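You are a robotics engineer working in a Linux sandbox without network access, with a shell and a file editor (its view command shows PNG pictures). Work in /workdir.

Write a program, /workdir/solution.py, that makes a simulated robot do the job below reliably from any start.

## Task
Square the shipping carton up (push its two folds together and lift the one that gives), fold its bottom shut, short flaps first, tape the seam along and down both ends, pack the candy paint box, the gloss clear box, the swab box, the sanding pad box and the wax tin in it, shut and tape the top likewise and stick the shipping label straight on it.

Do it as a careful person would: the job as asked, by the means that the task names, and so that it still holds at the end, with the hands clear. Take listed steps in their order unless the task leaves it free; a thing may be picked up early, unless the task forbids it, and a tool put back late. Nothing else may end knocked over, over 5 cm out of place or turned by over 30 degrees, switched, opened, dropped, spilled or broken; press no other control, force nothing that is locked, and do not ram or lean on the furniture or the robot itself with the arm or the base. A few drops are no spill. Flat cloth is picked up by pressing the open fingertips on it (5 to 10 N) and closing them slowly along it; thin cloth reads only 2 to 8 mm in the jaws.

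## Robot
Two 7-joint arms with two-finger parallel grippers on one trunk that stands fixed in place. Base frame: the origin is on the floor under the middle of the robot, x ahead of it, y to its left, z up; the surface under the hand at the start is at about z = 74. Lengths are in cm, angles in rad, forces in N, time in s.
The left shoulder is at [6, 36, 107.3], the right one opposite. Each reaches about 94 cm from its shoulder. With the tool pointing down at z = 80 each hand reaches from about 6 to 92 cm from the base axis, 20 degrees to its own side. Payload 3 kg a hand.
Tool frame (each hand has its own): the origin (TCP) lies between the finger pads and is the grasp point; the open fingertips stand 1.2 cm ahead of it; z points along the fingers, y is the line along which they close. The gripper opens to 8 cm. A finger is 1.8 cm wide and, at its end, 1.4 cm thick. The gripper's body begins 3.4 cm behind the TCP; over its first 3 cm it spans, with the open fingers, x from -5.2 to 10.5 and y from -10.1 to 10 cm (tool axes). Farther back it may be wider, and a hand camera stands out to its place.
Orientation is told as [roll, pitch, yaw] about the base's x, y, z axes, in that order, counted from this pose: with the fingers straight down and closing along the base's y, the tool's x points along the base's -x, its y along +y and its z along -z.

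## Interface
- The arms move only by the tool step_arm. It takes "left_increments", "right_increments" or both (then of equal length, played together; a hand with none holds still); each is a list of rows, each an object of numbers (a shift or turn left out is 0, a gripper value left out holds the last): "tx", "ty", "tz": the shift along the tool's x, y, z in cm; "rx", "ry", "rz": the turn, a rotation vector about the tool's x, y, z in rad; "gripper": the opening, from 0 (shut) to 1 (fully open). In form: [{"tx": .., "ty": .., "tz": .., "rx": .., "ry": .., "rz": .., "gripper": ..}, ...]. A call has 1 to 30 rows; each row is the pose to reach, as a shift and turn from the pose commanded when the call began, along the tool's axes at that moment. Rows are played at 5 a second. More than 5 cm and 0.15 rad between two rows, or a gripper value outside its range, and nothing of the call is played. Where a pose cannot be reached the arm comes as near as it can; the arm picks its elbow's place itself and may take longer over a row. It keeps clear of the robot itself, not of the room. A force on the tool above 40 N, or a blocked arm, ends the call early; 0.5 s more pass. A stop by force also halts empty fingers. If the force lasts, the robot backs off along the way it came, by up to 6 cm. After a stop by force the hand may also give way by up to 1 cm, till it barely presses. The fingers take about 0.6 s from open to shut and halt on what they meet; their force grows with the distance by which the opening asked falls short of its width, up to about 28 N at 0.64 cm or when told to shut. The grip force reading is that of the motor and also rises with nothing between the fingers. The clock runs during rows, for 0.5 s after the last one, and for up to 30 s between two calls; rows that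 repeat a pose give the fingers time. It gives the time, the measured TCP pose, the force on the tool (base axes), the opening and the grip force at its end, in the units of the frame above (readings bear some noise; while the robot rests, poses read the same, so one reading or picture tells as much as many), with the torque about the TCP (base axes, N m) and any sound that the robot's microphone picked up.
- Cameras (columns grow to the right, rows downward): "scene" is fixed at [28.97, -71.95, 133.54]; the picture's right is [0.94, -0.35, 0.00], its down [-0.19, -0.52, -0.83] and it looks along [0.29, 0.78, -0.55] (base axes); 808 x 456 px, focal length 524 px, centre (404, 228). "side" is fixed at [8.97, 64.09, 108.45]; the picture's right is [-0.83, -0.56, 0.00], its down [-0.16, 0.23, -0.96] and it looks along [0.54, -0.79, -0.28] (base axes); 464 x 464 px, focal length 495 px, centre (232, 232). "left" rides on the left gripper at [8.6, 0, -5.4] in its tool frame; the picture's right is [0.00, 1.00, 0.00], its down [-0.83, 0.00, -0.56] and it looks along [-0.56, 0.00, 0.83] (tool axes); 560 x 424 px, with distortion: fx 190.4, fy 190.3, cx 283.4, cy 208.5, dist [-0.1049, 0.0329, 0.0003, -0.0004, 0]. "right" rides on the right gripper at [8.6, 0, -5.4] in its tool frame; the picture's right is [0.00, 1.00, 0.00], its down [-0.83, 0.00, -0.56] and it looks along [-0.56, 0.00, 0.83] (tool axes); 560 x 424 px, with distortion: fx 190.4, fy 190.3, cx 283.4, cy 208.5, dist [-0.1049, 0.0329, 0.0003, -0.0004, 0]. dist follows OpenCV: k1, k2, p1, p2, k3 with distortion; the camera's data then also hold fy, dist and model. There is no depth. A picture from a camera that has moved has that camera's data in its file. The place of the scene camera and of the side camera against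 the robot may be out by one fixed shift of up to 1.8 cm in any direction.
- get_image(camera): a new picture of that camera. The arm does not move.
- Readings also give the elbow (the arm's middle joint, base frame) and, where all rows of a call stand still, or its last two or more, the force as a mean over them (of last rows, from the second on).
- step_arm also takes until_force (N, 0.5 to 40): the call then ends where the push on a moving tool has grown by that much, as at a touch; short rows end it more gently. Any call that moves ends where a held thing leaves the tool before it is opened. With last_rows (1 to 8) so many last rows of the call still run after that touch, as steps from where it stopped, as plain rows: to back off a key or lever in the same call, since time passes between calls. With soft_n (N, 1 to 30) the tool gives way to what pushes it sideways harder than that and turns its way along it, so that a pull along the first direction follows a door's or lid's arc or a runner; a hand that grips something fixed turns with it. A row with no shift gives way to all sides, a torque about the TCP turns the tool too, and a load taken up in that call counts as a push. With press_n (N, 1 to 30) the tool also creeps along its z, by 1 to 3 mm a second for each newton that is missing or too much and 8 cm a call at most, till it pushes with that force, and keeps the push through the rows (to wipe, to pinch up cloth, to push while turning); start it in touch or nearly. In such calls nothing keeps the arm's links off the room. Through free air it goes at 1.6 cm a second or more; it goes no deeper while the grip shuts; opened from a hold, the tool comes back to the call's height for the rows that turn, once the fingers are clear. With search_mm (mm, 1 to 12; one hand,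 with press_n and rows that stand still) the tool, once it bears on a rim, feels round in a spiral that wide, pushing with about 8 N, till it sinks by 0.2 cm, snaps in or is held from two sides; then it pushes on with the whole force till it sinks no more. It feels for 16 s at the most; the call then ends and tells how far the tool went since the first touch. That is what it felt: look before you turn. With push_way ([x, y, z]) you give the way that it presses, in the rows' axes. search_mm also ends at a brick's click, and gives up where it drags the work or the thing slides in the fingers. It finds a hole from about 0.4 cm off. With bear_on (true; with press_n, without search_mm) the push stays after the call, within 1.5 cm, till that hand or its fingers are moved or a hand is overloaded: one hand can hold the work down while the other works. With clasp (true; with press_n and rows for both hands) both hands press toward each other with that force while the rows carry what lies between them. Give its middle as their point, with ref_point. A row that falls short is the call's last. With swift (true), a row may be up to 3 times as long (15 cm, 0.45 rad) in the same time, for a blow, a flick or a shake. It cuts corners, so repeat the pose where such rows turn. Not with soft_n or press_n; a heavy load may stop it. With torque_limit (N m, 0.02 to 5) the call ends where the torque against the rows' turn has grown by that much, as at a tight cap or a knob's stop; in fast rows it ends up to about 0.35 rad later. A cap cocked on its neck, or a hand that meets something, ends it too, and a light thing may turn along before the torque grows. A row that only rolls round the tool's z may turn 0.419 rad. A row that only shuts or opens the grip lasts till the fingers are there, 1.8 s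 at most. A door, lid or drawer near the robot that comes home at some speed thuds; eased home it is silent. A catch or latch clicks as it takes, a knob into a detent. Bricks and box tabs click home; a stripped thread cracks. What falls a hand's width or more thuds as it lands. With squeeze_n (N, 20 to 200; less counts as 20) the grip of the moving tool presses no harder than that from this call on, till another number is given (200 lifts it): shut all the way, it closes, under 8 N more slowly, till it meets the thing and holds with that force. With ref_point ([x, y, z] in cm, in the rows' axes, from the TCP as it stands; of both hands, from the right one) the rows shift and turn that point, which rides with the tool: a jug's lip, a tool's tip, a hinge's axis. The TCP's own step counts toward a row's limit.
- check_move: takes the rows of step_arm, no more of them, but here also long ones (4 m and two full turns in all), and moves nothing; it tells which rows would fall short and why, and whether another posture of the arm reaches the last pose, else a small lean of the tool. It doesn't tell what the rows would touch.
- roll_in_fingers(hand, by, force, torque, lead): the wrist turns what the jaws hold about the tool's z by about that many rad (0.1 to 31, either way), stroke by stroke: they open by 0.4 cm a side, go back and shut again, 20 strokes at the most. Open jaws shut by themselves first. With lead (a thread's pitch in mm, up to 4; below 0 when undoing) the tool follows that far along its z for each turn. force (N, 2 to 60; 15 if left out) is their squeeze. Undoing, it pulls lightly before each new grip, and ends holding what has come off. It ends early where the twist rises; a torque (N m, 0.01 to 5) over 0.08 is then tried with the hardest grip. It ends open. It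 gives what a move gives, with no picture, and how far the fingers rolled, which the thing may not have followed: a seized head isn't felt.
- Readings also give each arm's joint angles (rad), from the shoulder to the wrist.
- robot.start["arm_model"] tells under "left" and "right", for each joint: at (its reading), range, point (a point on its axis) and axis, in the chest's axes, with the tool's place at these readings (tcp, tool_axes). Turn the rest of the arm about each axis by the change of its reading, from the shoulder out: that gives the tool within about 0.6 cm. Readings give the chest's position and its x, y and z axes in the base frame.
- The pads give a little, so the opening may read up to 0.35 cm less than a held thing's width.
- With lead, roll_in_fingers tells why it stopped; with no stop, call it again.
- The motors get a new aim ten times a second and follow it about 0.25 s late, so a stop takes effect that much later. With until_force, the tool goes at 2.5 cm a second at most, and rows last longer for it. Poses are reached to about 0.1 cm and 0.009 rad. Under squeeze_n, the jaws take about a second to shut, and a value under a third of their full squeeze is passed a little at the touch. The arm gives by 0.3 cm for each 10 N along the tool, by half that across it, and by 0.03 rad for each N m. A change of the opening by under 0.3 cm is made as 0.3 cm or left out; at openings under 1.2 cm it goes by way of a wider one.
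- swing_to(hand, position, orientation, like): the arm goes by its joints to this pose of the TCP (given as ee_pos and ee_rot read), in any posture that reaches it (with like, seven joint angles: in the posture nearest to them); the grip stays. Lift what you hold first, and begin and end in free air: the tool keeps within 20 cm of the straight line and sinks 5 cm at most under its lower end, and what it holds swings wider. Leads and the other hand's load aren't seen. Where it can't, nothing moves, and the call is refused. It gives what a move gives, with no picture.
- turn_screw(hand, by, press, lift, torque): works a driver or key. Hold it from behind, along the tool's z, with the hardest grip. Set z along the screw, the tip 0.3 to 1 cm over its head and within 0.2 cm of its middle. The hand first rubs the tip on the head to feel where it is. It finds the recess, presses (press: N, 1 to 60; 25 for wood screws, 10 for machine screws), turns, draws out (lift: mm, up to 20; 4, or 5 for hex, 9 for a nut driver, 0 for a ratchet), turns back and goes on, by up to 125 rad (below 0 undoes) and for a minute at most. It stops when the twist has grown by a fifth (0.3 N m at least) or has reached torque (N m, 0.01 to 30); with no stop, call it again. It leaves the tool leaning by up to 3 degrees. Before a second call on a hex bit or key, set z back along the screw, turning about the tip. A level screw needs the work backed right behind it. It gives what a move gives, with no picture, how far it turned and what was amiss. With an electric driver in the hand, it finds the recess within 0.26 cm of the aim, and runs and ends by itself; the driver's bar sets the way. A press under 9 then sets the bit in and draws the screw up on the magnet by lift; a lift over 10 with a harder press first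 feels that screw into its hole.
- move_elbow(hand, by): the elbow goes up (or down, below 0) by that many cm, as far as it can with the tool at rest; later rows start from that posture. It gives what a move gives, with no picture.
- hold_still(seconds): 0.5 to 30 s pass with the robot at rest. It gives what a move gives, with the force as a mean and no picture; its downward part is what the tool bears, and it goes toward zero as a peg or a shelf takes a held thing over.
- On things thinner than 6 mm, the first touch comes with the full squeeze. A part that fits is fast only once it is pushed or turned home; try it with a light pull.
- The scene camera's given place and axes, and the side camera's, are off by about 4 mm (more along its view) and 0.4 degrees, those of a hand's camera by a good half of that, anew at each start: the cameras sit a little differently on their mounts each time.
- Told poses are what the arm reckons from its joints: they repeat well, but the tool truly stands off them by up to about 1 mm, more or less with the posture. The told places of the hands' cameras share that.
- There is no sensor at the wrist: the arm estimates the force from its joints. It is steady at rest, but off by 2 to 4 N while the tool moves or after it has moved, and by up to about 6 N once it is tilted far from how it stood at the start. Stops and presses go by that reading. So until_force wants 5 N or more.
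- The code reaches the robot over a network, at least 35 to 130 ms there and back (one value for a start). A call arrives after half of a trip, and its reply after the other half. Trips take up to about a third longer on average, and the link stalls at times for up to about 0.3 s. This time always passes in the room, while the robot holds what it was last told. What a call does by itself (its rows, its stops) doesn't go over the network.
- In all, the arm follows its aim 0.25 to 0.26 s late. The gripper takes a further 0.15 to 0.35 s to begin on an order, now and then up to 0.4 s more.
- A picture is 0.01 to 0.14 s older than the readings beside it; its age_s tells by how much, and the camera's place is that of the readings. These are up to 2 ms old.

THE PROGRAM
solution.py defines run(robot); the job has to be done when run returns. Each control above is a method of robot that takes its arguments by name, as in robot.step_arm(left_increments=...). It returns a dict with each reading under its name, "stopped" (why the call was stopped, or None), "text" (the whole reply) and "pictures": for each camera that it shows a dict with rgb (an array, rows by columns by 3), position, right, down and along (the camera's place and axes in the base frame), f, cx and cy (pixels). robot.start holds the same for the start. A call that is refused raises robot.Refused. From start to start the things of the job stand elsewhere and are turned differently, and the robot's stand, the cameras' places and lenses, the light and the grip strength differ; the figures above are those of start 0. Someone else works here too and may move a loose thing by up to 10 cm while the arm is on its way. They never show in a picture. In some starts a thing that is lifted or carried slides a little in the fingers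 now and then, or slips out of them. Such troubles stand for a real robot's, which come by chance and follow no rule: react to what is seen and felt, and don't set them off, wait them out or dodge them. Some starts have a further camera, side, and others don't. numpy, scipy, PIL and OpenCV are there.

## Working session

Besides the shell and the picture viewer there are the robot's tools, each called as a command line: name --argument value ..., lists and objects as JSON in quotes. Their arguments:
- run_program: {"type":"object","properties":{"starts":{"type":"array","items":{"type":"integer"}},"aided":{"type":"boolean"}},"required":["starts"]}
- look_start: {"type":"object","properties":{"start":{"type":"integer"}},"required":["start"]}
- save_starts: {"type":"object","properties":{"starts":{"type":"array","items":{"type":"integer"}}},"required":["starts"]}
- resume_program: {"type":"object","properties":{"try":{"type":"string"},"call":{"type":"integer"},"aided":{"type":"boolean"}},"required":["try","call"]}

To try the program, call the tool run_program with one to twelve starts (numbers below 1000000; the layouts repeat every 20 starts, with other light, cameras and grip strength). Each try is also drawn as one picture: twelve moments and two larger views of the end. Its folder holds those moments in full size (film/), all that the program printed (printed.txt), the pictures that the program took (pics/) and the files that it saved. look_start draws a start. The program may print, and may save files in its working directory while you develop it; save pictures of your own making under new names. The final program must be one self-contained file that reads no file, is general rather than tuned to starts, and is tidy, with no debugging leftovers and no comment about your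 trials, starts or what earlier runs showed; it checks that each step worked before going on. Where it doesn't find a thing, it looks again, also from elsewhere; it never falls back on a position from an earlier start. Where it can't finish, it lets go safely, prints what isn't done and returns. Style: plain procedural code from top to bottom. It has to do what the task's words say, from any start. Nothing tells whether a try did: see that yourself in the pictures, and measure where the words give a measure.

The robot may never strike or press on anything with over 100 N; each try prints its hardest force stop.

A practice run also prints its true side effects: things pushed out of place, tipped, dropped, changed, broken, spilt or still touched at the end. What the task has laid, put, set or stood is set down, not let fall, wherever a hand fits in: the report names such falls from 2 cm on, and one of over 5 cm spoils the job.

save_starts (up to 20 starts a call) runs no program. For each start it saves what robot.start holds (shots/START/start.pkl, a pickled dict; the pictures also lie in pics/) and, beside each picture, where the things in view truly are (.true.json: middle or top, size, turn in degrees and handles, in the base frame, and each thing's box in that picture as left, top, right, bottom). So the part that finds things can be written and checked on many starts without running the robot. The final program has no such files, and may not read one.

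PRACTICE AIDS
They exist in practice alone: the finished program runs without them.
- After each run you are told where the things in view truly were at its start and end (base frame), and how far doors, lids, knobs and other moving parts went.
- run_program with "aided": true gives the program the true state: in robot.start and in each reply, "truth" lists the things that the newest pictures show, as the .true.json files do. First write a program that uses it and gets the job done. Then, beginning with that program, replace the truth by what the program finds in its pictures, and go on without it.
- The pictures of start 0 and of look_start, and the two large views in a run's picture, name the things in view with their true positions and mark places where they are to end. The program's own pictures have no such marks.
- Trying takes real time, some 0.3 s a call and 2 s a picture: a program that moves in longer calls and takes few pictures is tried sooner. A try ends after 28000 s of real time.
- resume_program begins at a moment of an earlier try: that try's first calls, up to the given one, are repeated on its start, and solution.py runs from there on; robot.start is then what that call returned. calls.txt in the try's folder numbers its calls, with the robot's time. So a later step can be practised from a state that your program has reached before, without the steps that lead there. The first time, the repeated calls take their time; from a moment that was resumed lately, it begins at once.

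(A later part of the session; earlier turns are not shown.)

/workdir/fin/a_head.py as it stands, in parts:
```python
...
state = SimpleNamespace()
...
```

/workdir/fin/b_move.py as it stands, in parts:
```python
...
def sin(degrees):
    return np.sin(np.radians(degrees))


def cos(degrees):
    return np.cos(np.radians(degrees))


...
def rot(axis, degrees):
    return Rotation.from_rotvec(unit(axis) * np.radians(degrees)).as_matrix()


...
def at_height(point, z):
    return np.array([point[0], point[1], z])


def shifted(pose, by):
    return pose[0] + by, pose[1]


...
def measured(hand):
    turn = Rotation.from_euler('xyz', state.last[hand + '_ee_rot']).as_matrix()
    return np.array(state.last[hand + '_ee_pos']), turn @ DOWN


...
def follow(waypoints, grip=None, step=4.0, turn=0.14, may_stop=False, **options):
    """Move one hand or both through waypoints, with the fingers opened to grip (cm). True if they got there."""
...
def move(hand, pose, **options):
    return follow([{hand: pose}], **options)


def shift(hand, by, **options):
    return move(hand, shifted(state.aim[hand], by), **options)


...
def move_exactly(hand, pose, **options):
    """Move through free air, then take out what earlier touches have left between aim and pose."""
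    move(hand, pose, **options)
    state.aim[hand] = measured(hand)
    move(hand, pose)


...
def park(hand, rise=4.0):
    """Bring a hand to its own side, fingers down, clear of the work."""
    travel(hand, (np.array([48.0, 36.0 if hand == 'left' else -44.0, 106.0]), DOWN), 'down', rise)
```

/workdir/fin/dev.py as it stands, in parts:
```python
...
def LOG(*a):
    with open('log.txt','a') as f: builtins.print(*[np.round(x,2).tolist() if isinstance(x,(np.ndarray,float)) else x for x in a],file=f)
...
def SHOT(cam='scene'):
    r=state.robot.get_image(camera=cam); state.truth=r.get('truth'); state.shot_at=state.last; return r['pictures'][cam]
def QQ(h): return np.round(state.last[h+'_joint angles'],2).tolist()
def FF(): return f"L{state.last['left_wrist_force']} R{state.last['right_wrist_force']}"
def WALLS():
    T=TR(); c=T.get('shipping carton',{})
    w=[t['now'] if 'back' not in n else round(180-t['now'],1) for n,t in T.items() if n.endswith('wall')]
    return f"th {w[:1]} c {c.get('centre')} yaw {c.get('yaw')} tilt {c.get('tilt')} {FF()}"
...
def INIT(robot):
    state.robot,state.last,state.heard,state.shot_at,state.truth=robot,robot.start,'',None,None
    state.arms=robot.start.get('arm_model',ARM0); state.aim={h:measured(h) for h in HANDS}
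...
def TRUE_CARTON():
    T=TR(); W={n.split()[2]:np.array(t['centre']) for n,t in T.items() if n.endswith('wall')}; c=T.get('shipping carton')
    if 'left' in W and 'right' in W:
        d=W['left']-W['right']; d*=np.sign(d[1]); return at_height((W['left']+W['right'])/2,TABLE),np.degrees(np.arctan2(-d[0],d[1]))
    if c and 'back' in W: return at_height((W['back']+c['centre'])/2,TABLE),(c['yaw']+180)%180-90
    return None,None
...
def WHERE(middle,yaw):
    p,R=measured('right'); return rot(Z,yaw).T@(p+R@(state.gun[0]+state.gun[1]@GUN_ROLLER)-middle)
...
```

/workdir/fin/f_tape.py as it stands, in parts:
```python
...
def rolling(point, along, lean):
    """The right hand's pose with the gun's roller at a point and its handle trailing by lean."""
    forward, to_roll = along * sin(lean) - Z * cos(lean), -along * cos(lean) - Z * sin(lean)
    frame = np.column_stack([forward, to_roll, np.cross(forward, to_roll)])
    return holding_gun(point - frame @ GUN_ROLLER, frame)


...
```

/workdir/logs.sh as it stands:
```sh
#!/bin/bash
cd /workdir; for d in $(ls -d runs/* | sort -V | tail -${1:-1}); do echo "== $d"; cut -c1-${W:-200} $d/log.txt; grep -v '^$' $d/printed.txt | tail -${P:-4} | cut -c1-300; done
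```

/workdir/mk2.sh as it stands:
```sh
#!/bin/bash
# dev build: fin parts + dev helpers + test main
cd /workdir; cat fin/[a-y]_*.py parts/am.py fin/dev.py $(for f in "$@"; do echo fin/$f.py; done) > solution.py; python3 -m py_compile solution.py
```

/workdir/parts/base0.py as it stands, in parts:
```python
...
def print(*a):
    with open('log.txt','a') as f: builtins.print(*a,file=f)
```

```bash
cd /workdir; W=260 ./logs.sh 1
```

```text
== runs/053_start4
candy paint box 3.89
True L[0.4, -2.0, 3.1] R[0.9, -0.5, 0.6] -> [2.33, 2.9, 1.8] 10.0 7 th [89.6] c [59.7, -8.5, 79.2] yaw -80.0 tilt 90 L[0.9, -1.3, 0.3] R[0.4, -0.1, -0.3]
cand [2.9, 2.3, 2.5] y10.0 t7 | glos [11.4, 31.8, 2.7] y-14.0 t0 | swab [-8.5, 29.7, 1.9] y-14.0 t0 | sand [1.7, 25.2, 2.3] y-14.0 t0
gloss clear box 3.89
True L[-1.2, -0.7, -0.6] R[1.5, 0.5, 0.1] -> [-2.41, -1.9, 1.8] 11.0 6 th [89.6] c [59.5, -8.6, 79.2] yaw -80.0 tilt 90 L[-0.3, -1.4, 0.4] R[1.2, 0.4, -0.8]
cand [2.9, 2.2, 2.5] y10.0 t7 | glos [-1.9, -2.4, 2.5] y11.0 t6 | swab [-8.5, 29.7, 1.9] y-14.0 t0 | sand [1.7, 25.2, 2.3] y-14.0 t0 | wax  [11.3, 21.0, 2.1] y-104.0 t0
swab box 4.16
True L[0.1, -0.5, 0.9] R[-1.3, -0.6, -1.2] -> [0.14, 3.83, 4.8] 10.0 1 th [89.6] c [59.5, -8.6, 79.2] yaw -80.0 tilt 90 L[0.7, -2.0, -2.1] R[-1.6, 0.1, -0.7]
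cand [2.9, 2.2, 2.5] y10.0 t7 | glos [-1.9, -2.4, 2.5] y11.0 t6 | swab [3.8, 0.1, 5.5] y10.0 t1 | sand [1.7, 25.2, 2.3] y-14.0 t0
sanding pad box 4.97
True L[0.4, -1.2, 1.2] R[0.5, -0.6, -0.1] -> [-0.3, -4.06, 5.2] 10.0 1 th [89.6] c [59.5, -8.6, 79.2] yaw -80.0 tilt 90 L[0.2, -1.9, -0.1] R[0.8, -0.2, -0.1]
cand [2.9, 2.2, 2.5] y10.0 t7 | glos [-1.9, -2.4, 2.5] y11.0 t6 | swab [3.8, 0.1, 5.5] y10.0 t1 | sand [-4.1, -0.3, 5.9] y10.0 t1 | wax  [11.3, 21.0, 2.1] y-104.0 t0
wax tin 5.05
True L[0.7, -1.5, 0.1] R[0.2, 0.5, -0.8] -> [0.28, 3.04, 7.2] -14.0 1 th [89.6] c [59.5, -8.6, 79.2] yaw -80.0 tilt 90 L[1.0, -1.5, 0.9] R[0.3, 0.6, -0.8]
cand [2.9, 2.2, 2.5] y10.0 t7 | glos [-1.9, -2.4, 2.5] y11.0 t6 | swab [3.8, 0.1, 5.5] y10.0 t1 | sand [-4.1, -0.3, 5.9] y10.0 t1 | wax  [3.0, 0.3, 7.9] y-14.0 t1
cand [2.9, 2.2, 2.5] y10.0 t7 | glos [-1.9, -2.4, 2.5] y11.0 t6 | swab [3.8, 0.1, 5.5] y10.0 t1 | sand [-4.1, -0.3, 5.9] y10.0 t1 | wax  [3.0, 0.3, 7.9] y-14.0 t1
cand [2.9, 2.2, 2.5] y10.0 t7 | glos [-1.9, -2.4, 2.5] y11.0 t6 | swab [3.8, 0.1, 5.5] y10.0 t1 | sand [-4.1, -0.3, 5.9] y10.0 t1 | wax  [3.0, 0.3, 7.9] y-14.0 t1
Topen th [89.6] c [59.5, -8.6, 79.2] yaw -80.0 tilt 90 L[-0.1, -0.5, 0.5] R[0.1, -0.2, 0.1] bT=0.2 fT=0.2 lB=89.9 lT=0.0 rB=89.9 rT=-0.0 [0.4, -0.12, 0.37, 2.19, 0.04, 1.06, -0.11] [0.23, -0.38, 0.09, 2.46, 0.04, 1.06, -0.92]
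short L[1.1, -5.3, 6.0] R[-0.9, 3.1, 4.2] [0.31, 0.45, 0.37, 2.36, 0.71, 0.13, 0.09] [0.12, 0.37, 0.09, 2.37, 0.73, 0.5, -0.63]
Tshort th [89.6] c [59.6, -8.8, 79.2] yaw -80.0 tilt 90 L[0.2, -0.9, 1.2] R[0.4, 0.2, -1.2] bT=0.2 fT=0.2 lB=89.8 lT=89.2 rB=89.8 rT=86.2 [0.48, -0.12, 0.3, 2.19, 0.04, 1.06, -0.1] [0.23, -0.38, 0.09, 2.46, 0.04, 1.05, -0.91]
long L[-4.9, -1.0, 8.6] R[7.5, 0.0, 7.5] [0.27, 0.61, 0.74, 2.05, -1.14, 0.79, 0.39] [-0.16, 0.82, 0.72, 1.65, -0.42, 1.23, -1.04]
Tlong th [89.6] c [59.4, -9.0, 79.2] yaw -80.0 tilt 90 L[-0.7, -0.8, 1.3] R[-1.4, 0.9, -0.5] bT=47.3 fT=46.6 lB=89.7 lT=89.2 rB=89.7 rT=87.4 [0.37, -0.13, 0.4, 2.19, 0.06, 1.06, -0.12] [0.21, -0.38, 0.1, 2.46, 0.04, 1.06, -0.92]
gun 34.49 [4.93, 0.0, 1.01] 1.7 2.19
gun 35.47 [5.01, 0.0, 1.05] 1.71 2.19
(-13.9, -0.4, 45) [-0.1, -13.54, -0.72] heard: rip, rip L[0.6, -0.8, 15.3] R[0.6, -5.2, -3.8] [0.0, -0.0, 0.0] bT=90.3 fT=90.3 lT=90.0 rB=89.7 rT=90.0
(-3, 1.6, 0) [0.04, -2.89, 1.24] heard: rip, rip, rip L[1.1, -2.0, 14.4] R[-0.3, -2.6, 15.1] [0.0, 0.0, -0.0] bT=90.3 fT=90.3 lT=90.2 rB=89.7 rT=90.1
(11.3, 1.6, -45) [0.08, 9.58, 0.33] heard: rip, rip, rip L[-1.5, -1.6, 1.0] R[-0.5, -1.7, 9.3] [-0.1, 0.3, -0.0] bT=90.3 fT=90.3 lT=90.2 rB=89.7 rT=90.2
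(14, -5.5, -72) [0.02, 13.53, -5.55] heard: rip, rip, snap, rip L[-4.5, 0.2, 20.9] R[-1.1, 3.9, -1.1] [-0.0, 0.0, 0.1] bT=90.2 fT=90.3 lT=90.2 rB=89.7 rT=90.1
(14.4, -5.55, -36) [0.04, 13.91, -5.64] heard: snap L[-3.9, -0.8, 20.7] R[-1.2, 3.8, -2.9] [-0.0, -0.0, 0.1] bT=90.2 fT=90.3 lT=90.1 rB=89.7 rT=90.0
EXC _answer:raise Refused(got["refused"]) < call:return self._answer() < swing:take_reply(state.robot.swing_to(hand=hand, position=pose[0]. < travel:swing(hand, pose, end) Refused('it found no way there; nothing moved')
left_ee_pos: [48.03, 36.0, 106.0] | left_ee_rot: [0.003, 0.0, -0.003] | left_wrist_force: [0.5, -1.6, 1.1] | left_joint angles: [0.024, -0.374, -0.021, 2.494, -0.014, 1.021, 0.009] | right_ee_pos: [46.51, -46.51, 99.05] | right_ee_rot: [-0.03, 0.531, 2.984] | 
```

```bash
cd /workdir; ls runs/053_start4/film runs/053_start4/pics | tail -30 | tr '\n' ' '; tail -25 runs/053_start4/calls.txt | tr '\n' ';'
```

```text
374_left.json 374_left.png 377_left.json 377_left.png 382_left.json 382_left.png 383_right.json 383_right.png 384_scene.json 384_scene.png 392_left.json 392_left.png 393_right.json 393_right.png 394_scene.json 394_scene.png 409_left.json 409_left.png 410_right.json 410_right.png 411_scene.json 411_scene.png 417_right.json 417_right.png 419_right.json 419_right.png 423_right.json 423_right.png 429_right.json 429_right.png 400 675.5 s step_arm;401 677.3 s step_arm;402 678.1 s step_arm;403 680.1 s swing_to;404 682.0 s step_arm;405 683.6 s step_arm;406 687.4 s step_arm;407 688.2 s step_arm;408 689.0 s step_arm;409 692.0 s step_arm;410 692.8 s step_arm;411 695.2 s step_arm;412 696.1 s step_arm;413 696.9 s step_arm;414 697.7 s step_arm;415 699.1 s step_arm;416 700.8 s swing_to;417 702.4 s swing_to;418 704.0 s swing_to;419 705.6 s swing_to;420 711.0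 s step_arm;421 713.9 s swing_to;422 716.5 s swing_to;423 719.9 s swing_to;424 722.1 s swing_to;
```

View /workdir/runs/053_start4/film.png

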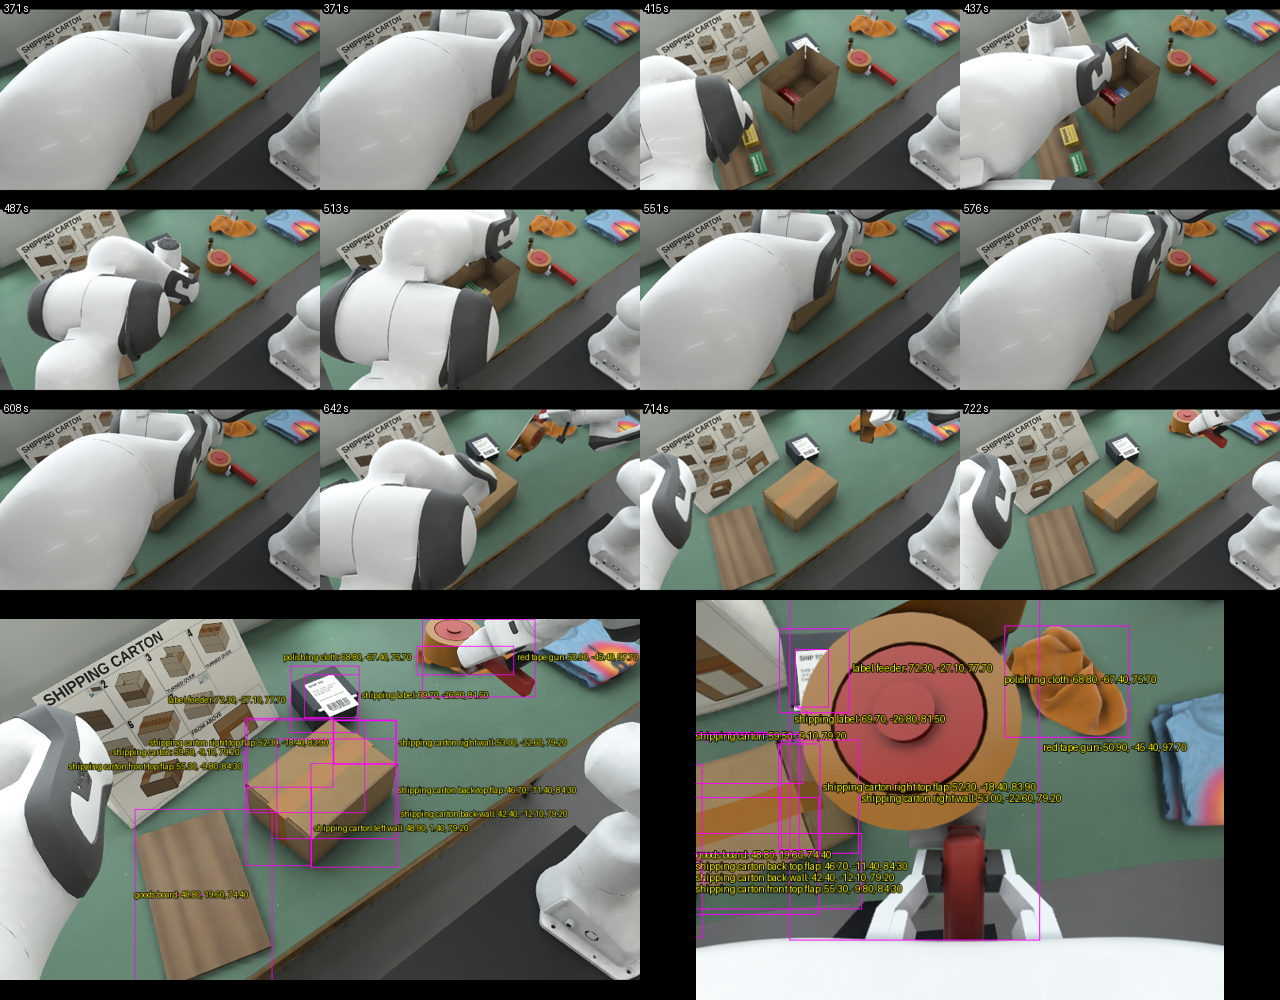

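```bash
cd /workdir; tail -1 runs/053_start4/log.txt; ls runs/053_start4/film; ./py - <<'E'
from PIL import Image
import glob
f=sorted(glob.glob('runs/053_start4/film/*'))
print(f)
im=Image.open([x for x in f if 'end' not in x][-1]); print(im.size)
w,h=im.size
im.crop((int(w*.35),int(h*.25),int(w*.65),int(h*.72))).resize((1000,880),Image.LANCZOS).save('tmp/m.png')
E
```

```text
left_ee_pos: [48.03, 36.0, 106.0] | left_ee_rot: [0.003, 0.0, -0.003] | left_wrist_force: [0.5, -1.6, 1.1] | left_joint angles: [0.024, -0.374, -0.021, 2.494, -0.014, 1.021, 0.009] | right_ee_pos: [46.51, -46.51, 99.05] | right_ee_rot: [-0.03, 0.531, 2.984] | right_wrist_force: [0.5, 0.1, -3.4] | right_joint angles: [-1.463, -0.25, 0.894, 2.519, -2.121, -0.485, -1.243]
00_371s.png
01_371s.png
02_415s.png
03_437s.png
04_487s.png
05_513s.png
06_551s.png
07_576s.png
08_608s.png
09_642s.png
10_714s.png
11_722s.png
['runs/053_start4/film/00_371s.png', 'runs/053_start4/film/01_371s.png', 'runs/053_start4/film/02_415s.png', 'runs/053_start4/film/03_437s.png', 'runs/053_start4/film/04_487s.png', 'runs/053_start4/film/05_513s.png', 'runs/053_start4/film/06_551s.png', 'runs/053_start4/film/07_576s.png', 'runs/053_start4/film/08_608s.png', 'runs/053_start4/film/09_642s.png', 'runs/053_start4/film/10_714s.png', 'runs/053_start4/film/11_722s.png']
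(640, 400)
```

View /workdir/tmp/m.png

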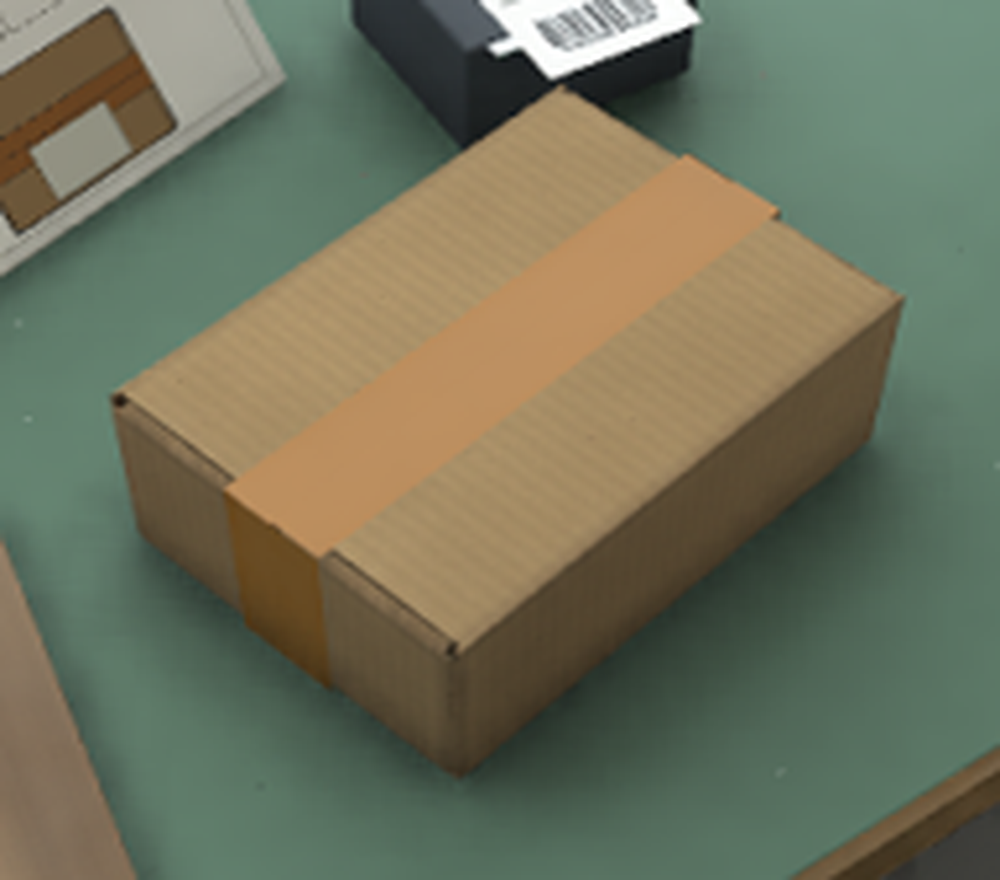

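```bash
cd /workdir; grep -n "snap" runs/*/log.txt runs/*/printed.txt | cut -c1-220 | tail -40
```

```text
runs/023_start15/log.txt:39:!! ['heard: snap']
runs/024_start15/log.txt:13:!! ['heard: snap']
runs/025_start15/log.txt:63:!! ['heard: snap']
runs/030_start15/log.txt:31:2 1.0 2 snap | [42.5, -11.3, 87.6] -80.0 90.1 90.1 L[-2.5, -0.5, -0.5] R[2.2, -0.2, -3.6] [-0.5, 0.0, 0.2] [-1.76, 0.63, 2.3, 2.57, -1.67, 0.61, 1.59]
runs/034_start15/log.txt:8:2 0.9 -5 [2.2, -0.19, 1.5] snap, rip | [42.5, -11.5, 87.6] -80.0 90.2 90.2 L[-1.4, -0.3, 1.5] R[1.9, -0.3, -2.8] [-0.0, 0.1, -0.0] [-1.91, 0.5, 2.5, 2.54, -1.56, 0.59, 1.53]
runs/034_start15/log.txt:10:11.8 0.9 -45 [12.08, -0.24, 1.6] snap | [42.5, -11.5, 87.6] -80.0 90.2 90.2 L[-1.6, 0.7, -0.5] R[1.7, -1.1, -2.6] [-0.0, 0.0, -0.0] [-1.39, -0.21, 2.48, 2.0, -1.18, 1.12, 1.17]
runs/036_start15/log.txt:6:13.3 [13.59, 0.05, -5.54] snap | [42.7, -12.0, 87.6] -79.0 90.2 90.3 L[-1.2, -1.0, 12.7] R[1.5, 4.0, -1.9] [0.0, -0.1, -0.0] [-1.22, -0.3, 2.22, 2.09, -1.15, 0.87, 1.36] []
runs/039_start15/log.txt:18:(14.4, -5.55, -36) [13.82, -0.03, -5.6] snap | [59.3, -8.1, 79.2] -79.0 90.0 90.0 L[-6.5, 1.7, 23.0] R[0.5, 3.1, -2.2] [-0.2, -0.0, -0.0] [0.11, 0.64, 1.12, 2.09, -1.76, 1.48, 1.58]
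runs/047_start4/log.txt:30:(14.4, -5.55, -36) [0.08, 14.02, -5.64] heard: snap L[-0.1, 0.8, 20.9] R[-2.2, 4.2, -2.2] [-0.2, 0.0, 0.0] bB=90.3 fB=90.3 lB=90.2 lT=0.0 rB=90.1
runs/053_start4/log.txt:28:(14, -5.5, -72) [0.02, 13.53, -5.55] heard: rip, rip, snap, rip L[-4.5, 0.2, 20.9] R[-1.1, 3.9, -1.1] [-0.0, 0.0, 0.1] bT=90.2 fT=90.3 lT=90.2 rB=89.7 rT=90.1
runs/053_start4/log.txt:29:(14.4, -5.55, -36) [0.04, 13.91, -5.64] heard: snap L[-3.9, -0.8, 20.7] R[-1.2, 3.8, -2.9] [-0.0, -0.0, 0.1] bT=90.2 fT=90.3 lT=90.1 rB=89.7 rT=90.0
```

```bash
cd /workdir; cut -c1-200 runs/030_start15/log.txt | sed -n 24,36p; echo; cut -c1-200 runs/034_start15/log.txt; echo; cut -c1-200 runs/036_start15/log.txt; echo; sed -n 26,30p runs/047_start4/log.txt | cut -c1-200; sed -n 20,40p runs/025_start15/log.txt | cut -c1-160 | head -5;  sed -n 55,66p runs/025_start15/log.txt | cut -c1-160; sed -n 385,402p runs/053_start4/calls.txt | tr '\n' ';'
```

```text
-13.25 -0.6 45 rip | [42.6, -11.5, 87.7] -80.0 90.1 90.1 L[-3.4, 1.5, 11.6] R[1.3, -2.9, -5.5] [-0.0, 0.1, 0.0] [-1.8, 0.9, 1.35, 2.44, -2.0, -0.26, 1.56]
-13.1 0.2 40  | [42.6, -11.5, 87.7] -80.0 90.3 90.2 L[-3.0, 0.9, 9.2] R[2.8, -5.7, -1.0] [0.0, 0.1, 0.1] [-1.85, 0.81, 1.45, 2.46, -1.97, -0.24, 1.57]
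-12.7 0.75 34 rip | [42.6, -11.5, 87.6] -80.0 90.3 90.2 L[-2.8, 1.4, 9.7] R[1.1, 0.2, -4.5] [-0.0, 0.0, 0.0] [-1.92, 0.72, 1.58, 2.49, -1.95, -0.21, 1.58]
-12 1.0 28  | [42.6, -11.5, 87.6] -80.0 90.3 90.3 L[-2.2, 1.3, 9.3] R[0.9, -0.8, -2.8] [-0.0, 0.0, 0.0] [-2.0, 0.67, 1.74, 2.52, -1.93, -0.15, 1.59]
-8 1.0 27  | [42.6, -11.3, 87.6] -80.0 90.3 90.3 L[-1.9, 2.0, 8.9] R[-1.0, -1.0, -1.7] [-0.5, 0.0, 0.2] [-1.96, 0.78, 1.82, 2.58, -1.95, 0.04, 1.63]
-3 1.0 25  | [42.6, -11.3, 87.6] -80.0 90.3 90.3 L[-2.4, 2.0, 8.9] R[1.6, -0.1, -3.4] [-0.4, -0.0, 0.1] [-1.85, 0.88, 1.9, 2.62, -1.97, 0.26, 1.7]
left off [42.5, -11.3, 87.6] -80.0 90.1 90.1 L[-0.9, -0.9, -0.8] R[1.8, 1.2, -2.9]
2 1.0 2 snap | [42.5, -11.3, 87.6] -80.0 90.1 90.1 L[-2.5, -0.5, -0.5] R[2.2, -0.2, -3.6] [-0.5, 0.0, 0.2] [-1.76, 0.63, 2.3, 2.57, -1.67, 0.61, 1.59]
7 1.0 -22  | [42.5, -11.3, 87.6] -80.0 90.1 90.1 L[-2.4, -1.3, 0.0] R[1.5, 0.1, -2.8] [-0.5, 0.0, 0.1] [-1.53, 0.26, 2.45, 2.33, -1.41, 0.93, 1.42]
12 1.0 -45  | [42.5, -11.3, 87.6] -80.0 90.1 90.1 L[-2.1, -1.1, 0.4] R[1.4, 0.1, -2.8] [-0.5, 0.0, 0.1] [-1.39, -0.23, 2.46, 1.98, -1.16, 1.12, 1.16]
12.9 0.8 -52  | [42.5, -11.3, 87.6] -80.0 90.1 90.1 L[-1.9, -1.1, 0.5] R[2.0, -0.8, -0.8] [-0.5, -0.0, 0.1] [-1.38, -0.37, 2.47, 1.88, -1.1, 1.16, 1.07]
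13.5 0.2 -60  | [42.5, -11.3, 87.6] -80.0 90.1 90.1 L[-1.5, -1.6, 0.8] R[1.1, -0.2, -1.1] [-0.5, 0.0, 0.1] [-1.31, -0.54, 2.4, 1.78, -1.02, 1.18, 0.97]
13.65 -0.8 -70  | [42.5, -11.3, 87.6] -80.0 90.1 90.1 L[-1.7, -1.8, 0.5] R[1.5, -0.1, -2.1] [-0.4, -0.0, 0.1] [-1.33, -0.72, 2.42, 1.67, -0.98, 1.25, 0.86]

beta 36.0 grip [4.99 0.   1.09] dv 1.79
-13.1 0.3 38 [-12.81, 0.01, 0.7] rip | [42.6, -11.5, 87.6] -80.0 90.2 90.1 L[-1.3, 1.6, 9.6] R[1.6, -1.4, -1.3] [-0.0, 0.0, 0.0] [-1.86, 0.8, 1.48, 2.47, -1.97, -0.23, 1.57]
-12.7 0.8 28 [-12.4, -0.11, 1.14]  | [42.6, -11.5, 87.6] -80.0 90.2 90.1 L[-1.9, 1.1, 10.1] R[0.6, -0.4, -3.5] [-0.0, -0.0, 0.0] [-2.0, 0.66, 1.71, 2.51, -1.93, -0.18, 1.6]
-12 0.95 18 [-11.62, -0.07, 1.34]  | [42.5, -11.5, 87.6] -80.0 90.2 90.2 L[-2.8, 0.0, 8.4] R[1.0, -0.1, -2.3] [0.0, 0.1, -0.0] [-2.18, 0.53, 2.01, 2.52, -1.96, -0.13, 1.69]
-8 0.9 15 [-7.61, -0.07, 1.3] rip | [42.5, -11.5, 87.6] -80.0 90.2 90.2 L[-1.8, -0.9, 7.4] R[1.1, 0.0, -2.8] [-0.0, 0.0, -0.0] [-2.17, 0.58, 2.15, 2.59, -1.87, 0.04, 1.65]
-3 0.9 12 [-2.65, -0.2, 1.32] rip | [42.5, -11.5, 87.6] -80.0 90.2 90.2 L[-2.5, -1.8, 7.9] R[0.7, -1.0, -3.1] [0.0, 0.0, 0.1] [-2.06, 0.61, 2.24, 2.61, -1.79, 0.22, 1.66]
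left off [42.5, -11.5, 87.6] -80.0 90.2 90.2 L[-1.3, -1.3, -1.0] R[-0.9, -1.3, -3.3]
2 0.9 -5 [2.2, -0.19, 1.5] snap, rip | [42.5, -11.5, 87.6] -80.0 90.2 90.2 L[-1.4, -0.3, 1.5] R[1.9, -0.3, -2.8] [-0.0, 0.1, -0.0] [-1.91, 0.5, 2.5, 2.54, -1.56, 0.59, 1.53]
7 0.9 -25 [7.25, -0.32, 1.58]  | [42.5, -11.5, 87.6] -80.0 90.2 90.2 L[-0.9, -0.2, 0.2] R[-0.2, -0.8, -1.9] [-0.0, 0.0, -0.0] [-1.52, 0.23, 2.47, 2.31, -1.4, 0.96, 1.39]
11.8 0.9 -45 [12.08, -0.24, 1.6] snap | [42.5, -11.5, 87.6] -80.0 90.2 90.2 L[-1.6, 0.7, -0.5] R[1.7, -1.1, -2.6] [-0.0, 0.0, -0.0] [-1.39, -0.21, 2.48, 2.0, -1.18, 1.12, 1.17]
12.7 0.9 -52 [12.96, -0.2, 1.63]  | [42.5, -11.5, 87.6] -80.0 90.2 90.2 L[-2.4, -0.1, -0.1] R[2.3, -0.6, -1.5] [-0.0, 0.1, 0.0] [-1.31, -0.37, 2.4, 1.9, -1.09, 1.14, 1.07]
13.6 0.3 -60 [13.88, -0.28, 0.97]  | [42.5, -11.5, 87.6] -80.0 90.2 90.2 L[-1.5, 0.3, -0.4] R[2.4, -0.7, -1.6] [0.0, 0.0, 0.1] [-1.32, -0.52, 2.42, 1.79, -1.04, 1.19, 0.97]
13.7 -0.8 -72 [13.98, -0.23, -0.14]  | [42.5, -11.5, 87.6] -80.0 90.2 90.2 L[-1.6, 0.0, 0.0] R[1.7, 0.5, -1.9] [0.0, 0.1, 0.1] [-1.31, -0.74, 2.41, 1.66, -0.98, 1.25, 0.85]
[0.04, 0.82, 0.5, 1.17, -0.09, 1.61, -2.48] [42.5, -11.5, 87.6] -80.0 None 90.2 L[-1.0, 0.1, 1.3] R[1.4, 1.8, -1.2]
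[0.06, 0.61, 0.59, 1.58, -0.0, 1.37, -2.35] [42.5, -11.5, 87.6] -80.0 90.2 90.2 L[-1.8, -0.4, -0.4] R[1.1, -0.8, -2.2]
0.8 [42.5, -11.5, 87.6] -80.0 90.2 90.2 L[-0.2, -0.6, 0.8] R[1.0, -0.8, -2.1]
0.4 [42.5, -11.5, 87.6] -80.0 90.1 90.2 L[0.1, 0.1, 0.8] R[1.1, -0.9, -2.3]
0.1 [42.5, -11.5, 87.6] -80.0 90.1 90.2 L[-0.8, 1.4, 7.1] R[1.1, -0.8, -2.2]
-0.1 [42.6, -11.5, 87.6] -80.0 90.1 90.2 L[-1.5, 3.5, 11.9] R[1.1, -0.7, -2.2]
13.4 -0.8 -72 [13.7, -0.23, -0.04]  | [42.6, -11.5, 87.6] -80.0 90.1 90.1 L[0.8, 0.6, 10.4] R[0.8, 0.0, -1.4] [-0.1, 0.0, -0.0] [-1.31, -0.73, 2.4, 1.68, -0.99, 1.25, 0.85]
13.2 -0.8 -72 [13.55, -0.24, -0.07]  | [42.6, -11.5, 87.6] -80.0 90.1 90.1 L[0.1, 0.8, 10.6] R[0.3, 0.7, -1.2] [-0.0, 0.1, 0.0] [-1.31, -0.72, 2.4, 1.68, -0.99, 1.24, 0.85]
13.2 -3 -72 [13.68, -0.28, -2.39] rip | [42.6, -11.5, 87.6] -80.0 90.1 90.1 L[0.0, 0.3, 10.9] R[0.2, 2.2, -1.4] [-0.0, 0.0, -0.0] [-1.31, -0.76, 2.41, 1.68, -0.97, 1.23, 0.88]
13.2 -5.5 -72 [13.68, -0.25, -4.85]  | [42.6, -11.5, 87.6] -80.0 90.1 90.1 L[0.3, 0.6, 10.5] R[0.2, 3.5, -1.5] [-0.0, -0.0, 0.0] [-1.32, -0.81, 2.41, 1.67, -0.95, 1.2, 0.91]

beta 35.8 grip [5.03 0.   1.14] dv 1.67
14.1 [14.16, 0.09, -5.51]  | [42.8, -11.9, 87.6] -79.0 90.2 90.3 L[-1.2, -0.8, 13.1] R[2.2, 2.0, -2.6] [0.1, 0.0, 0.1] [-1.23, -0.32, 2.24, 2.07, -1.12, 0.88, 1.34] []
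13.9 [13.94, 0.1, -5.49]  | [42.8, -11.9, 87.6] -79.0 90.2 90.3 L[-1.3, -1.0, 13.0] R[1.3, 1.2, -4.6] [0.0, 0.0, 0.1] [-1.22, -0.31, 2.23, 2.08, -1.13, 0.88, 1.34] []
13.7 [13.65, 0.07, -5.55]  | [42.8, -11.9, 87.7] -79.0 90.2 90.3 L[-1.2, -1.6, 12.9] R[1.5, 1.2, -3.0] [-0.0, -0.0, 0.1] [-1.22, -0.31, 2.23, 2.08, -1.14, 0.88, 1.34] []
13.5 [13.59, 0.07, -5.55]  | [42.7, -11.9, 87.6] -79.0 90.2 90.3 L[-1.1, -0.7, 13.0] R[1.5, 1.7, -3.6] [-0.0, -0.1, 0.1] [-1.22, -0.3, 2.22, 2.09, -1.14, 0.88, 1.35] []
13.3 [13.59, 0.05, -5.54] snap | [42.7, -12.0, 87.6] -79.0 90.2 90.3 L[-1.2, -1.0, 12.7] R[1.5, 4.0, -1.9] [0.0, -0.1, -0.0] [-1.22, -0.3, 2.22, 2.09, -1.15, 0.87, 1.36] []
(15, -5.5, -40) [14.94, 0.03, -5.48]  | [42.8, -11.9, 87.6] -79.0 90.2 90.3 L[-1.3, -1.0, 12.9] R[0.8, -1.1, -2.3] [-0.1, -0.0, 0.1] [-1.23, -0.42, 2.26, 2.0, -1.04, 0.92, 1.26] []
(17, -5, -45) [16.89, -0.0, -4.83]  | [42.7, -11.9, 87.6] -79.0 90.2 90.3 L[-0.1, -0.6, -0.5] R[1.7, -0.9, -3.9] [0.1, 0.0, 0.0] [-1.27, -0.53, 2.32, 1.86, -0.96, 1.0, 1.15] []
(19, -4, -45) [18.93, -0.02, -4.0]  | [42.7, -11.9, 87.6] -79.0 90.2 90.3 L[0.0, -0.4, -0.5] R[1.3, -0.3, -2.0] [-0.0, -0.0, 0.0] [-1.27, -0.56, 2.33, 1.8, -0.92, 1.01, 1.12] []
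(21, -2, -45) [20.99, 0.14, -1.97]  | [42.7, -11.9, 87.6] -79.0 90.2 90.3 L[-1.1, -0.7, -1.0] R[0.0, -0.7, -2.0] [-0.0, 0.0, 0.1] [-1.3, -0.57, 2.37, 1.71, -0.9, 1.07, 1.07] []
(23, 2, -45) [22.93, -0.15, 2.02]  | [42.7, -11.9, 87.6] -79.0 90.2 90.3 L[-1.2, -0.7, -1.1] R[1.9, 1.0, -2.7] [-0.1, -0.0, 0.0] [-1.3, -0.58, 2.36, 1.6, -0.83, 1.13, 0.97] []
(23, 8, -45) [22.99, 0.08, 8.04]  | [42.7, -11.9, 87.6] -79.0 90.2 90.3 L[-1.9, 0.2, -0.8] R[1.9, -0.2, -3.7] [0.0, 0.0, 0.0] [-1.29, -0.52, 2.35, 1.54, -0.84, 1.19, 0.88] []

(-13.9, -0.4, 45) [0.06, -13.4, -0.82] heard: rip, rip L[-1.5, 0.1, 15.3] R[-0.2, -5.2, -3.1] [-0.1, 0.1, -0.0] bB=90.3 fB=90.3 lB=90.4 lT=0.0 rB=90.4
(-3, 1.6, 12) [0.13, -2.67, 1.25] heard: rip, rip, rip L[0.5, -1.8, 11.9] R[-0.6, -1.9, 5.6] [-0.0, 0.1, 0.0] bB=90.3 fB=90.3 lB=90.4 lT=0.0 rB=90.3
(11.3, 1.6, -45) [0.24, 8.45, -0.52] heard: rip, rip, rip L[0.1, -2.0, 0.9] R[0.4, -2.3, 11.1] [-0.4, 0.5, 0.0] bB=90.3 fB=90.3 lB=90.4 lT=0.0 rB=90.3
(14, -5.5, -72) [-0.09, 13.53, -5.61] heard: ripheard: rip, rip L[-0.7, 1.1, 21.1] R[0.0, 3.8, -1.6] [-0.2, 0.1, -0.0] bB=90.3 fB=90.3 lB=90.3 lT=0.0 rB=90.3
(14.4, -5.55, -36) [0.08, 14.02, -5.64] heard: snap L[-0.1, 0.8, 20.9] R[-2.2, 4.2, -2.2] [-0.2, 0.0, 0.0] bB=90.3 fB=90.3 lB=90.2 lT=0.0 rB=90.1
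-12.2 [38.2, -14.3, 87.6] -91.0 87.5 87.3 L[-1.6, 1.5, 9.0] R[2.1, -6.4, -3.5] [-0.1, 0.9, -0.1] [46.53, -46.15, 106.41] [-0.71, -0.05, 0.61]
-12.1 [38.2, -14.3, 87.6] -91.0 87.5 87.4 L[-1.2, 1.6, 8.1] R[0.8, -6.6, -4.9] [-0.1, 0.9, -0.1] [46.61, -45.99, 106.4] [-0.56, -0.1, 0.64]
-12.0 [38.2, -14.3, 87.6] -91.0 87.5 87.4 L[-1.7, 1.3, 8.9] R[0.6, -6.1, -4.8] [-0.1, 0.9, -0.1] [46.58, -45.95, 106.4] [-0.62, -0.08, 0.59]
-12.000000000000007 -3.5 40 [38.2, -14.3, 87.7] -91.0 87.6 87.4 L[-1.6, 1.5, 8.7] R[2.4, -3.6, -4.1] [-0.1, 1.0, -0.1]
-12.000000000000007 -2.5 40 [38.2, -14.3, 87.7] -91.0 87.6 87.4 L[-2.2, 1.4, 9.1] R[1.9, -3.2, -3.9] [-0.1, 1.1, -0.2]
12.7 -4 -55 [38.1, -15.2, 87.6] -90.0 90.2 90.1 L[-1.3, 1.0, -0.4] R[1.7, -1.5, -1.8] [0.1, -0.1, -0.1]
12.5 -5 -55 [38.1, -15.5, 87.6] -90.0 90.2 90.1 L[-1.4, 1.0, -0.6] R[0.9, -1.1, -2.2] [0.2, -0.1, -0.2]
12.3 -6 -55 [38.1, -15.7, 87.6] -90.0 90.2 90.1 L[-1.3, 1.0, -0.6] R[2.4, 1.2, -0.5] [0.2, -0.1, -0.2]
12.3 -6 -45 [38.1, -15.9, 87.6] -89.0 90.2 90.1 L[-0.9, -1.1, 0.5] R[2.8, -0.8, -1.0] [0.2, -0.1, -0.2]
12.3 -6 -40 [38.1, -15.9, 87.6] -89.0 90.2 90.1 L[-1.3, -1.1, -0.5] R[2.2, 0.2, -3.6] [0.2, -0.1, -0.2]
12.5 -6 -35 [38.1, -15.9, 87.6] -89.0 90.2 90.1 L[-1.6, -1.2, -0.2] R[1.0, -0.1, -5.5] [0.2, -0.1, -0.2]
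12.7 -6 -30 [38.1, -16.3, 87.6] -89.0 90.2 90.0 L[-2.6, -1.4, 0.8] R[1.4, -1.6, -2.8] [0.2, -0.1, -0.1]
15 -6 -30 [38.1, -16.3, 87.6] -89.0 90.2 90.0 L[-2.3, -1.4, 1.0] R[1.3, -1.9, -2.9] [0.2, -0.1, -0.2]
!! ['heard: snap']
20 -4 -30 [38.1, -16.3, 87.6] -89.0 90.2 90.0 L[-1.8, -1.4, 1.1] R[0.6, -3.3, -2.7] [0.1, -0.1, -0.2]
385 647.8 s step_arm;386 648.6 s step_arm;387 649.6 s step_arm;388 652.0 s step_arm;389 652.8 s step_arm;390 654.6 s step_arm;391 655.4 s step_arm;392 660.2 s step_arm;393 661.4 s step_arm;394 662.6 s step_arm;395 665.6 s step_arm;396 670.7 s step_arm;397 671.7 s step_arm;398 672.5 s step_arm;399 674.7 s step_arm;400 675.5 s step_arm;401 677.3 s step_arm;402 678.1 s step_arm;
```

```bash
cd /workdir; cat > fin/t2.py <<'E'
def main(robot):
    INIT(robot); middle,yaw=np.array([50.85,-10.5,84.5]),10
    SHOT(); m,y=TRUE_CARTON(); LOG(m,y,WALLS())
    if m is not None: middle,yaw=at_height(m,84.5),y
    g=np.array([[cos(35.47),0,sin(35.47)],[0,-1,0]]); G=np.column_stack([g[0],g[1],np.cross(g[0],g[1])])
    state.gun=-G@np.array([5.01,0,1.05]),G
    across, along, _ = rot(Z, yaw).T
    def gun(way, height, lean):
        return rolling(middle + along * way + Z * height, along, lean)
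    def hop(*place):
        move_exactly('right', gun(*place), step=1, turn=0.1)
    def rep(tag): LOG(tag, WHERE(middle, yaw), state.heard, FF(), QQ('right')); state.heard = ''
    rep('start')
    for h in np.arange(-0.5,-5.6,-0.7):
        d=rot(Z,yaw).T@(measured('right')[0]-gun(14,h,-72)[0])
        state.aim['right']=measured('right')
        follow([{'right': shifted(state.aim['right'],-Z*d[2])}]*(8 if h==-0.5 else 2), press_n=5, push_way=(state.aim['right'][1].T @ -along).tolist())
        rep(h)
    SHOT()
    hop(14.6, -5.5, -72)
    hop(14.4, -5.5, -36)
    follow([{'right': state.aim['right']}]*9, press_n=5, push_way=(state.aim['right'][1].T @ -along).tolist()); rep('cut')
    hop(15, -5.5, -40)
    shift('left', Z * 3)
    shift('left', across * 10 + along * 6 + Z * 6)
    park('left')
    for place in ((16, 6, -40), (-3, 7, 5), (-19, 7, 40)):
        move('right',gun(*place)); rep(place)
E
./mk2.sh tc t2
```

```text
(no output)
```

resume_program --try "053_start4" --call 405 --aided true

```text
start 4: the program ran to its end; ended at 718 s after 26 calls; force stops 0; side effects: pk gun is still touched; wax tin was let fall 2 cm into its place; picture: runs/054_start4/film.png
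truly, at the start (base frame, cm): shipping carton middle [45.7, -8.4, 74.2], turned -78.0 degrees; candy paint box middle [41.4, 27.1, 76.7], turned -14.0 degrees; shipping carton inside top [41.3, -9.3, 82.8], turned -78.0 degrees; gloss clear box middle [56.9, 23.3, 76.7], turned -14.0 degrees; swab box middle [37.6, 17.8, 75.9], turned -14.0 degrees; sanding pad box middle [48.5, 15.1, 76.3], turned -14.0 degrees; wax tin middle [58.6, 12.6, 76.1], turned -104.0 degrees; shipping label middle [69.7, -26.8, 81.5], turned -96.0 degrees; shipping carton back wall middle [49.1, -25.0, 75.2], turned to 178.0 degrees (shut 90.0, open 0.0); shipping carton back top flap middle [58.3, -23.1, 75.2], turned to 0.0 degrees (shut 90.0, open 0.0); shipping carton right wall middle [49.8, -28.5, 74.5], turned to 2.0 degrees (shut 90.0, open 0.0); shipping carton back bottom flap middle [39.9, -26.9, 75.2], turned to 0.0 degrees (shut 90.0, open 0.0); shipping carton right bottom flap middle [41.0, -30.3, 74.5], turned to -0.0 degrees (shut 90.0, open 0.0); red tape gun middle [48.9, -44.9, 76.9], turned 6.0 degrees; label feeder middle [72.3, -27.1, 77.7], turned -96.0 degrees; goods board middle [48.8, 19.6, 74.4], turned -104.0 degrees
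truly, at the end (base frame, cm): shipping carton middle [59.5, -9.0, 79.2], turned -80.0 degrees; candy paint box middle [53.7, -7.8, 76.5], turned 10.0 degrees; shipping carton inside top [51.0, -10.5, 74.8], turned -80.0 degrees; gloss clear box middle [49.7, -13.2, 76.5], turned 11.0 degrees; swab box middle [38.6, 15.3, 75.9], turned -11.0 degrees; sanding pad box middle [47.3, -11.5, 79.9], turned 10.0 degrees; wax tin middle [54.2, -9.7, 79.7], turned -14.0 degrees; shipping label middle [69.7, -26.8, 81.5], turned -96.0 degrees; red tape gun middle [56.6, -42.0, 99.0], turned 100.0 degrees; shipping carton right top flap middle [52.4, -18.3, 83.9], turned to 90.0 degrees (shut 90.0, open 0.0); shipping carton right wall middle [53.1, -22.6, 79.2], turned to 89.6 degrees (shut 90.0, open 0.0); label feeder middle [72.3, -27.1, 77.7], turned -96.0 degrees; goods board middle [48.8, 19.6, 74.4], turned -104.0 degrees; shipping carton right bottom flap middle [52.4, -18.3, 74.5], turned to 89.7 degrees (shut 90.0, open 0.0); shipping carton back top flap middle [46.7, -11.4, 84.3], turned to 90.1 degrees (shut 90.0, open 0.0); polishing cloth middle [68.8, -67.4, 75.7], its own corners [[69.7, -68.2, 74.1], [74.2, -58.8, 74.1], [71.4, -60.2, 77.4], [61.4, -80.5, 74.1]], 26% lying open
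truly, parts that move: shipping carton back wall turns from 90 (shut) to 0 (open) degrees: 178 at the start, 90.4 to 178 on the way, 90.4 at the end; shipping carton back top flap turns from 90 (shut) to 0 (open) degrees: 0 at the start, -0.2 to 90.3 on the way, 90.1 at the end; shipping carton right wall turns from 90 (shut) to 0 (open) degrees: 2 at the start, 2 to 89.6 on the way, 89.6 at the end; shipping carton back bottom flap turns from 90 (shut) to 0 (open) degrees: 0 at the start, 0 to 90.1 on the way, 90 at the end; shipping carton right bottom flap turns from 90 (shut) to 0 (open) degrees: -0 at the start, -0 to 89.9 on the way, 89.7 at the end; shipping carton left top flap turns from 90 (shut) to 0 (open) degrees: 0 at the start, 0 to 147 on the way, 90 at the end; shipping carton right top flap turns from 90 (shut) to 0 (open) degrees: -0 at the start, -0 to 142.9 on the way, 90 at the end; shipping carton front top flap turns from 90 (shut) to 0 (open) degrees: 1.1 at the start, -0.3 to 90.3 on the way, 90.3 at the end
```

```bash
cd /workdir; W=260 ./logs.sh 1
```

```text
== runs/054_start4
None None th [89.6] c [59.4, -8.9, 79.2] yaw -80.0 tilt 90 L[-8.3, 2.4, 21.5] R[0.7, -0.6, -2.5]
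start [0.04, 14.12, -0.35]  L[-8.3, 2.4, 21.5] R[0.7, -0.6, -2.5] [0.67, 0.96, 0.8, 1.6, -1.85, 1.94, 1.04]
-0.5 [0.09, 13.64, -0.55] heard: rip L[-7.6, 2.3, 21.8] R[0.5, 4.4, -1.6] [0.65, 0.95, 0.81, 1.63, -1.84, 1.92, 1.06]
-1.2 [0.03, 13.61, -1.32]  L[-7.3, 2.1, 21.7] R[-0.2, 3.8, -2.1] [0.66, 0.96, 0.8, 1.63, -1.85, 1.92, 1.07]
-1.9 [0.02, 13.62, -2.06]  L[-7.1, 1.7, 21.5] R[-0.8, 2.8, -0.4] [0.66, 0.97, 0.8, 1.62, -1.85, 1.92, 1.08]
-2.6 [0.05, 13.6, -2.79] heard: rip L[-6.8, 1.4, 21.5] R[-0.5, 4.1, -2.0] [0.66, 0.98, 0.79, 1.62, -1.85, 1.92, 1.08]
-3.3 [0.05, 13.57, -3.5]  L[-6.3, 0.9, 21.0] R[-0.4, 3.6, -2.4] [0.67, 0.99, 0.78, 1.62, -1.85, 1.91, 1.09]
-4.0 [0.05, 13.56, -4.18] heard: rip L[-6.2, 0.7, 21.1] R[-0.4, 5.2, -1.4] [0.67, 1.0, 0.78, 1.62, -1.86, 1.91, 1.1]
-4.7 [0.04, 13.51, -4.89]  L[-5.6, -0.2, 20.8] R[-0.7, 5.5, -1.9] [0.68, 1.01, 0.77, 1.6, -1.86, 1.91, 1.11]
-5.4 [0.02, 13.52, -5.66] heard: snap, rip L[-5.5, -0.3, 20.8] R[0.1, 4.9, -1.9] [0.69, 1.03, 0.76, 1.6, -1.86, 1.9, 1.12]
cut [0.03, 13.94, -5.66] heard: snap L[-4.5, -1.8, 20.3] R[-0.2, 3.7, -3.1] [0.13, 0.6, 1.07, 2.1, -1.74, 1.44, 1.6]
(16, 6, -40) [0.04, 16.0, 5.89]  L[-1.4, -1.3, 1.0] R[-0.2, -0.2, -2.7] [0.16, 0.51, 1.16, 1.94, -1.6, 1.53, 1.34]
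(-3, 7, 5) [0.1, -3.12, 7.02]  L[-0.4, -1.5, 0.5] R[0.1, -0.5, -3.3] [-0.67, -0.53, 0.76, 2.7, -1.13, -0.42, 1.38]
(-19, 7, 40) [0.14, -19.03, 7.07]  L[0.2, -1.5, 0.6] R[0.1, -0.4, -3.2] [1.43, -0.63, -1.97, 2.34, -1.89, -0.51, 1.49]
```

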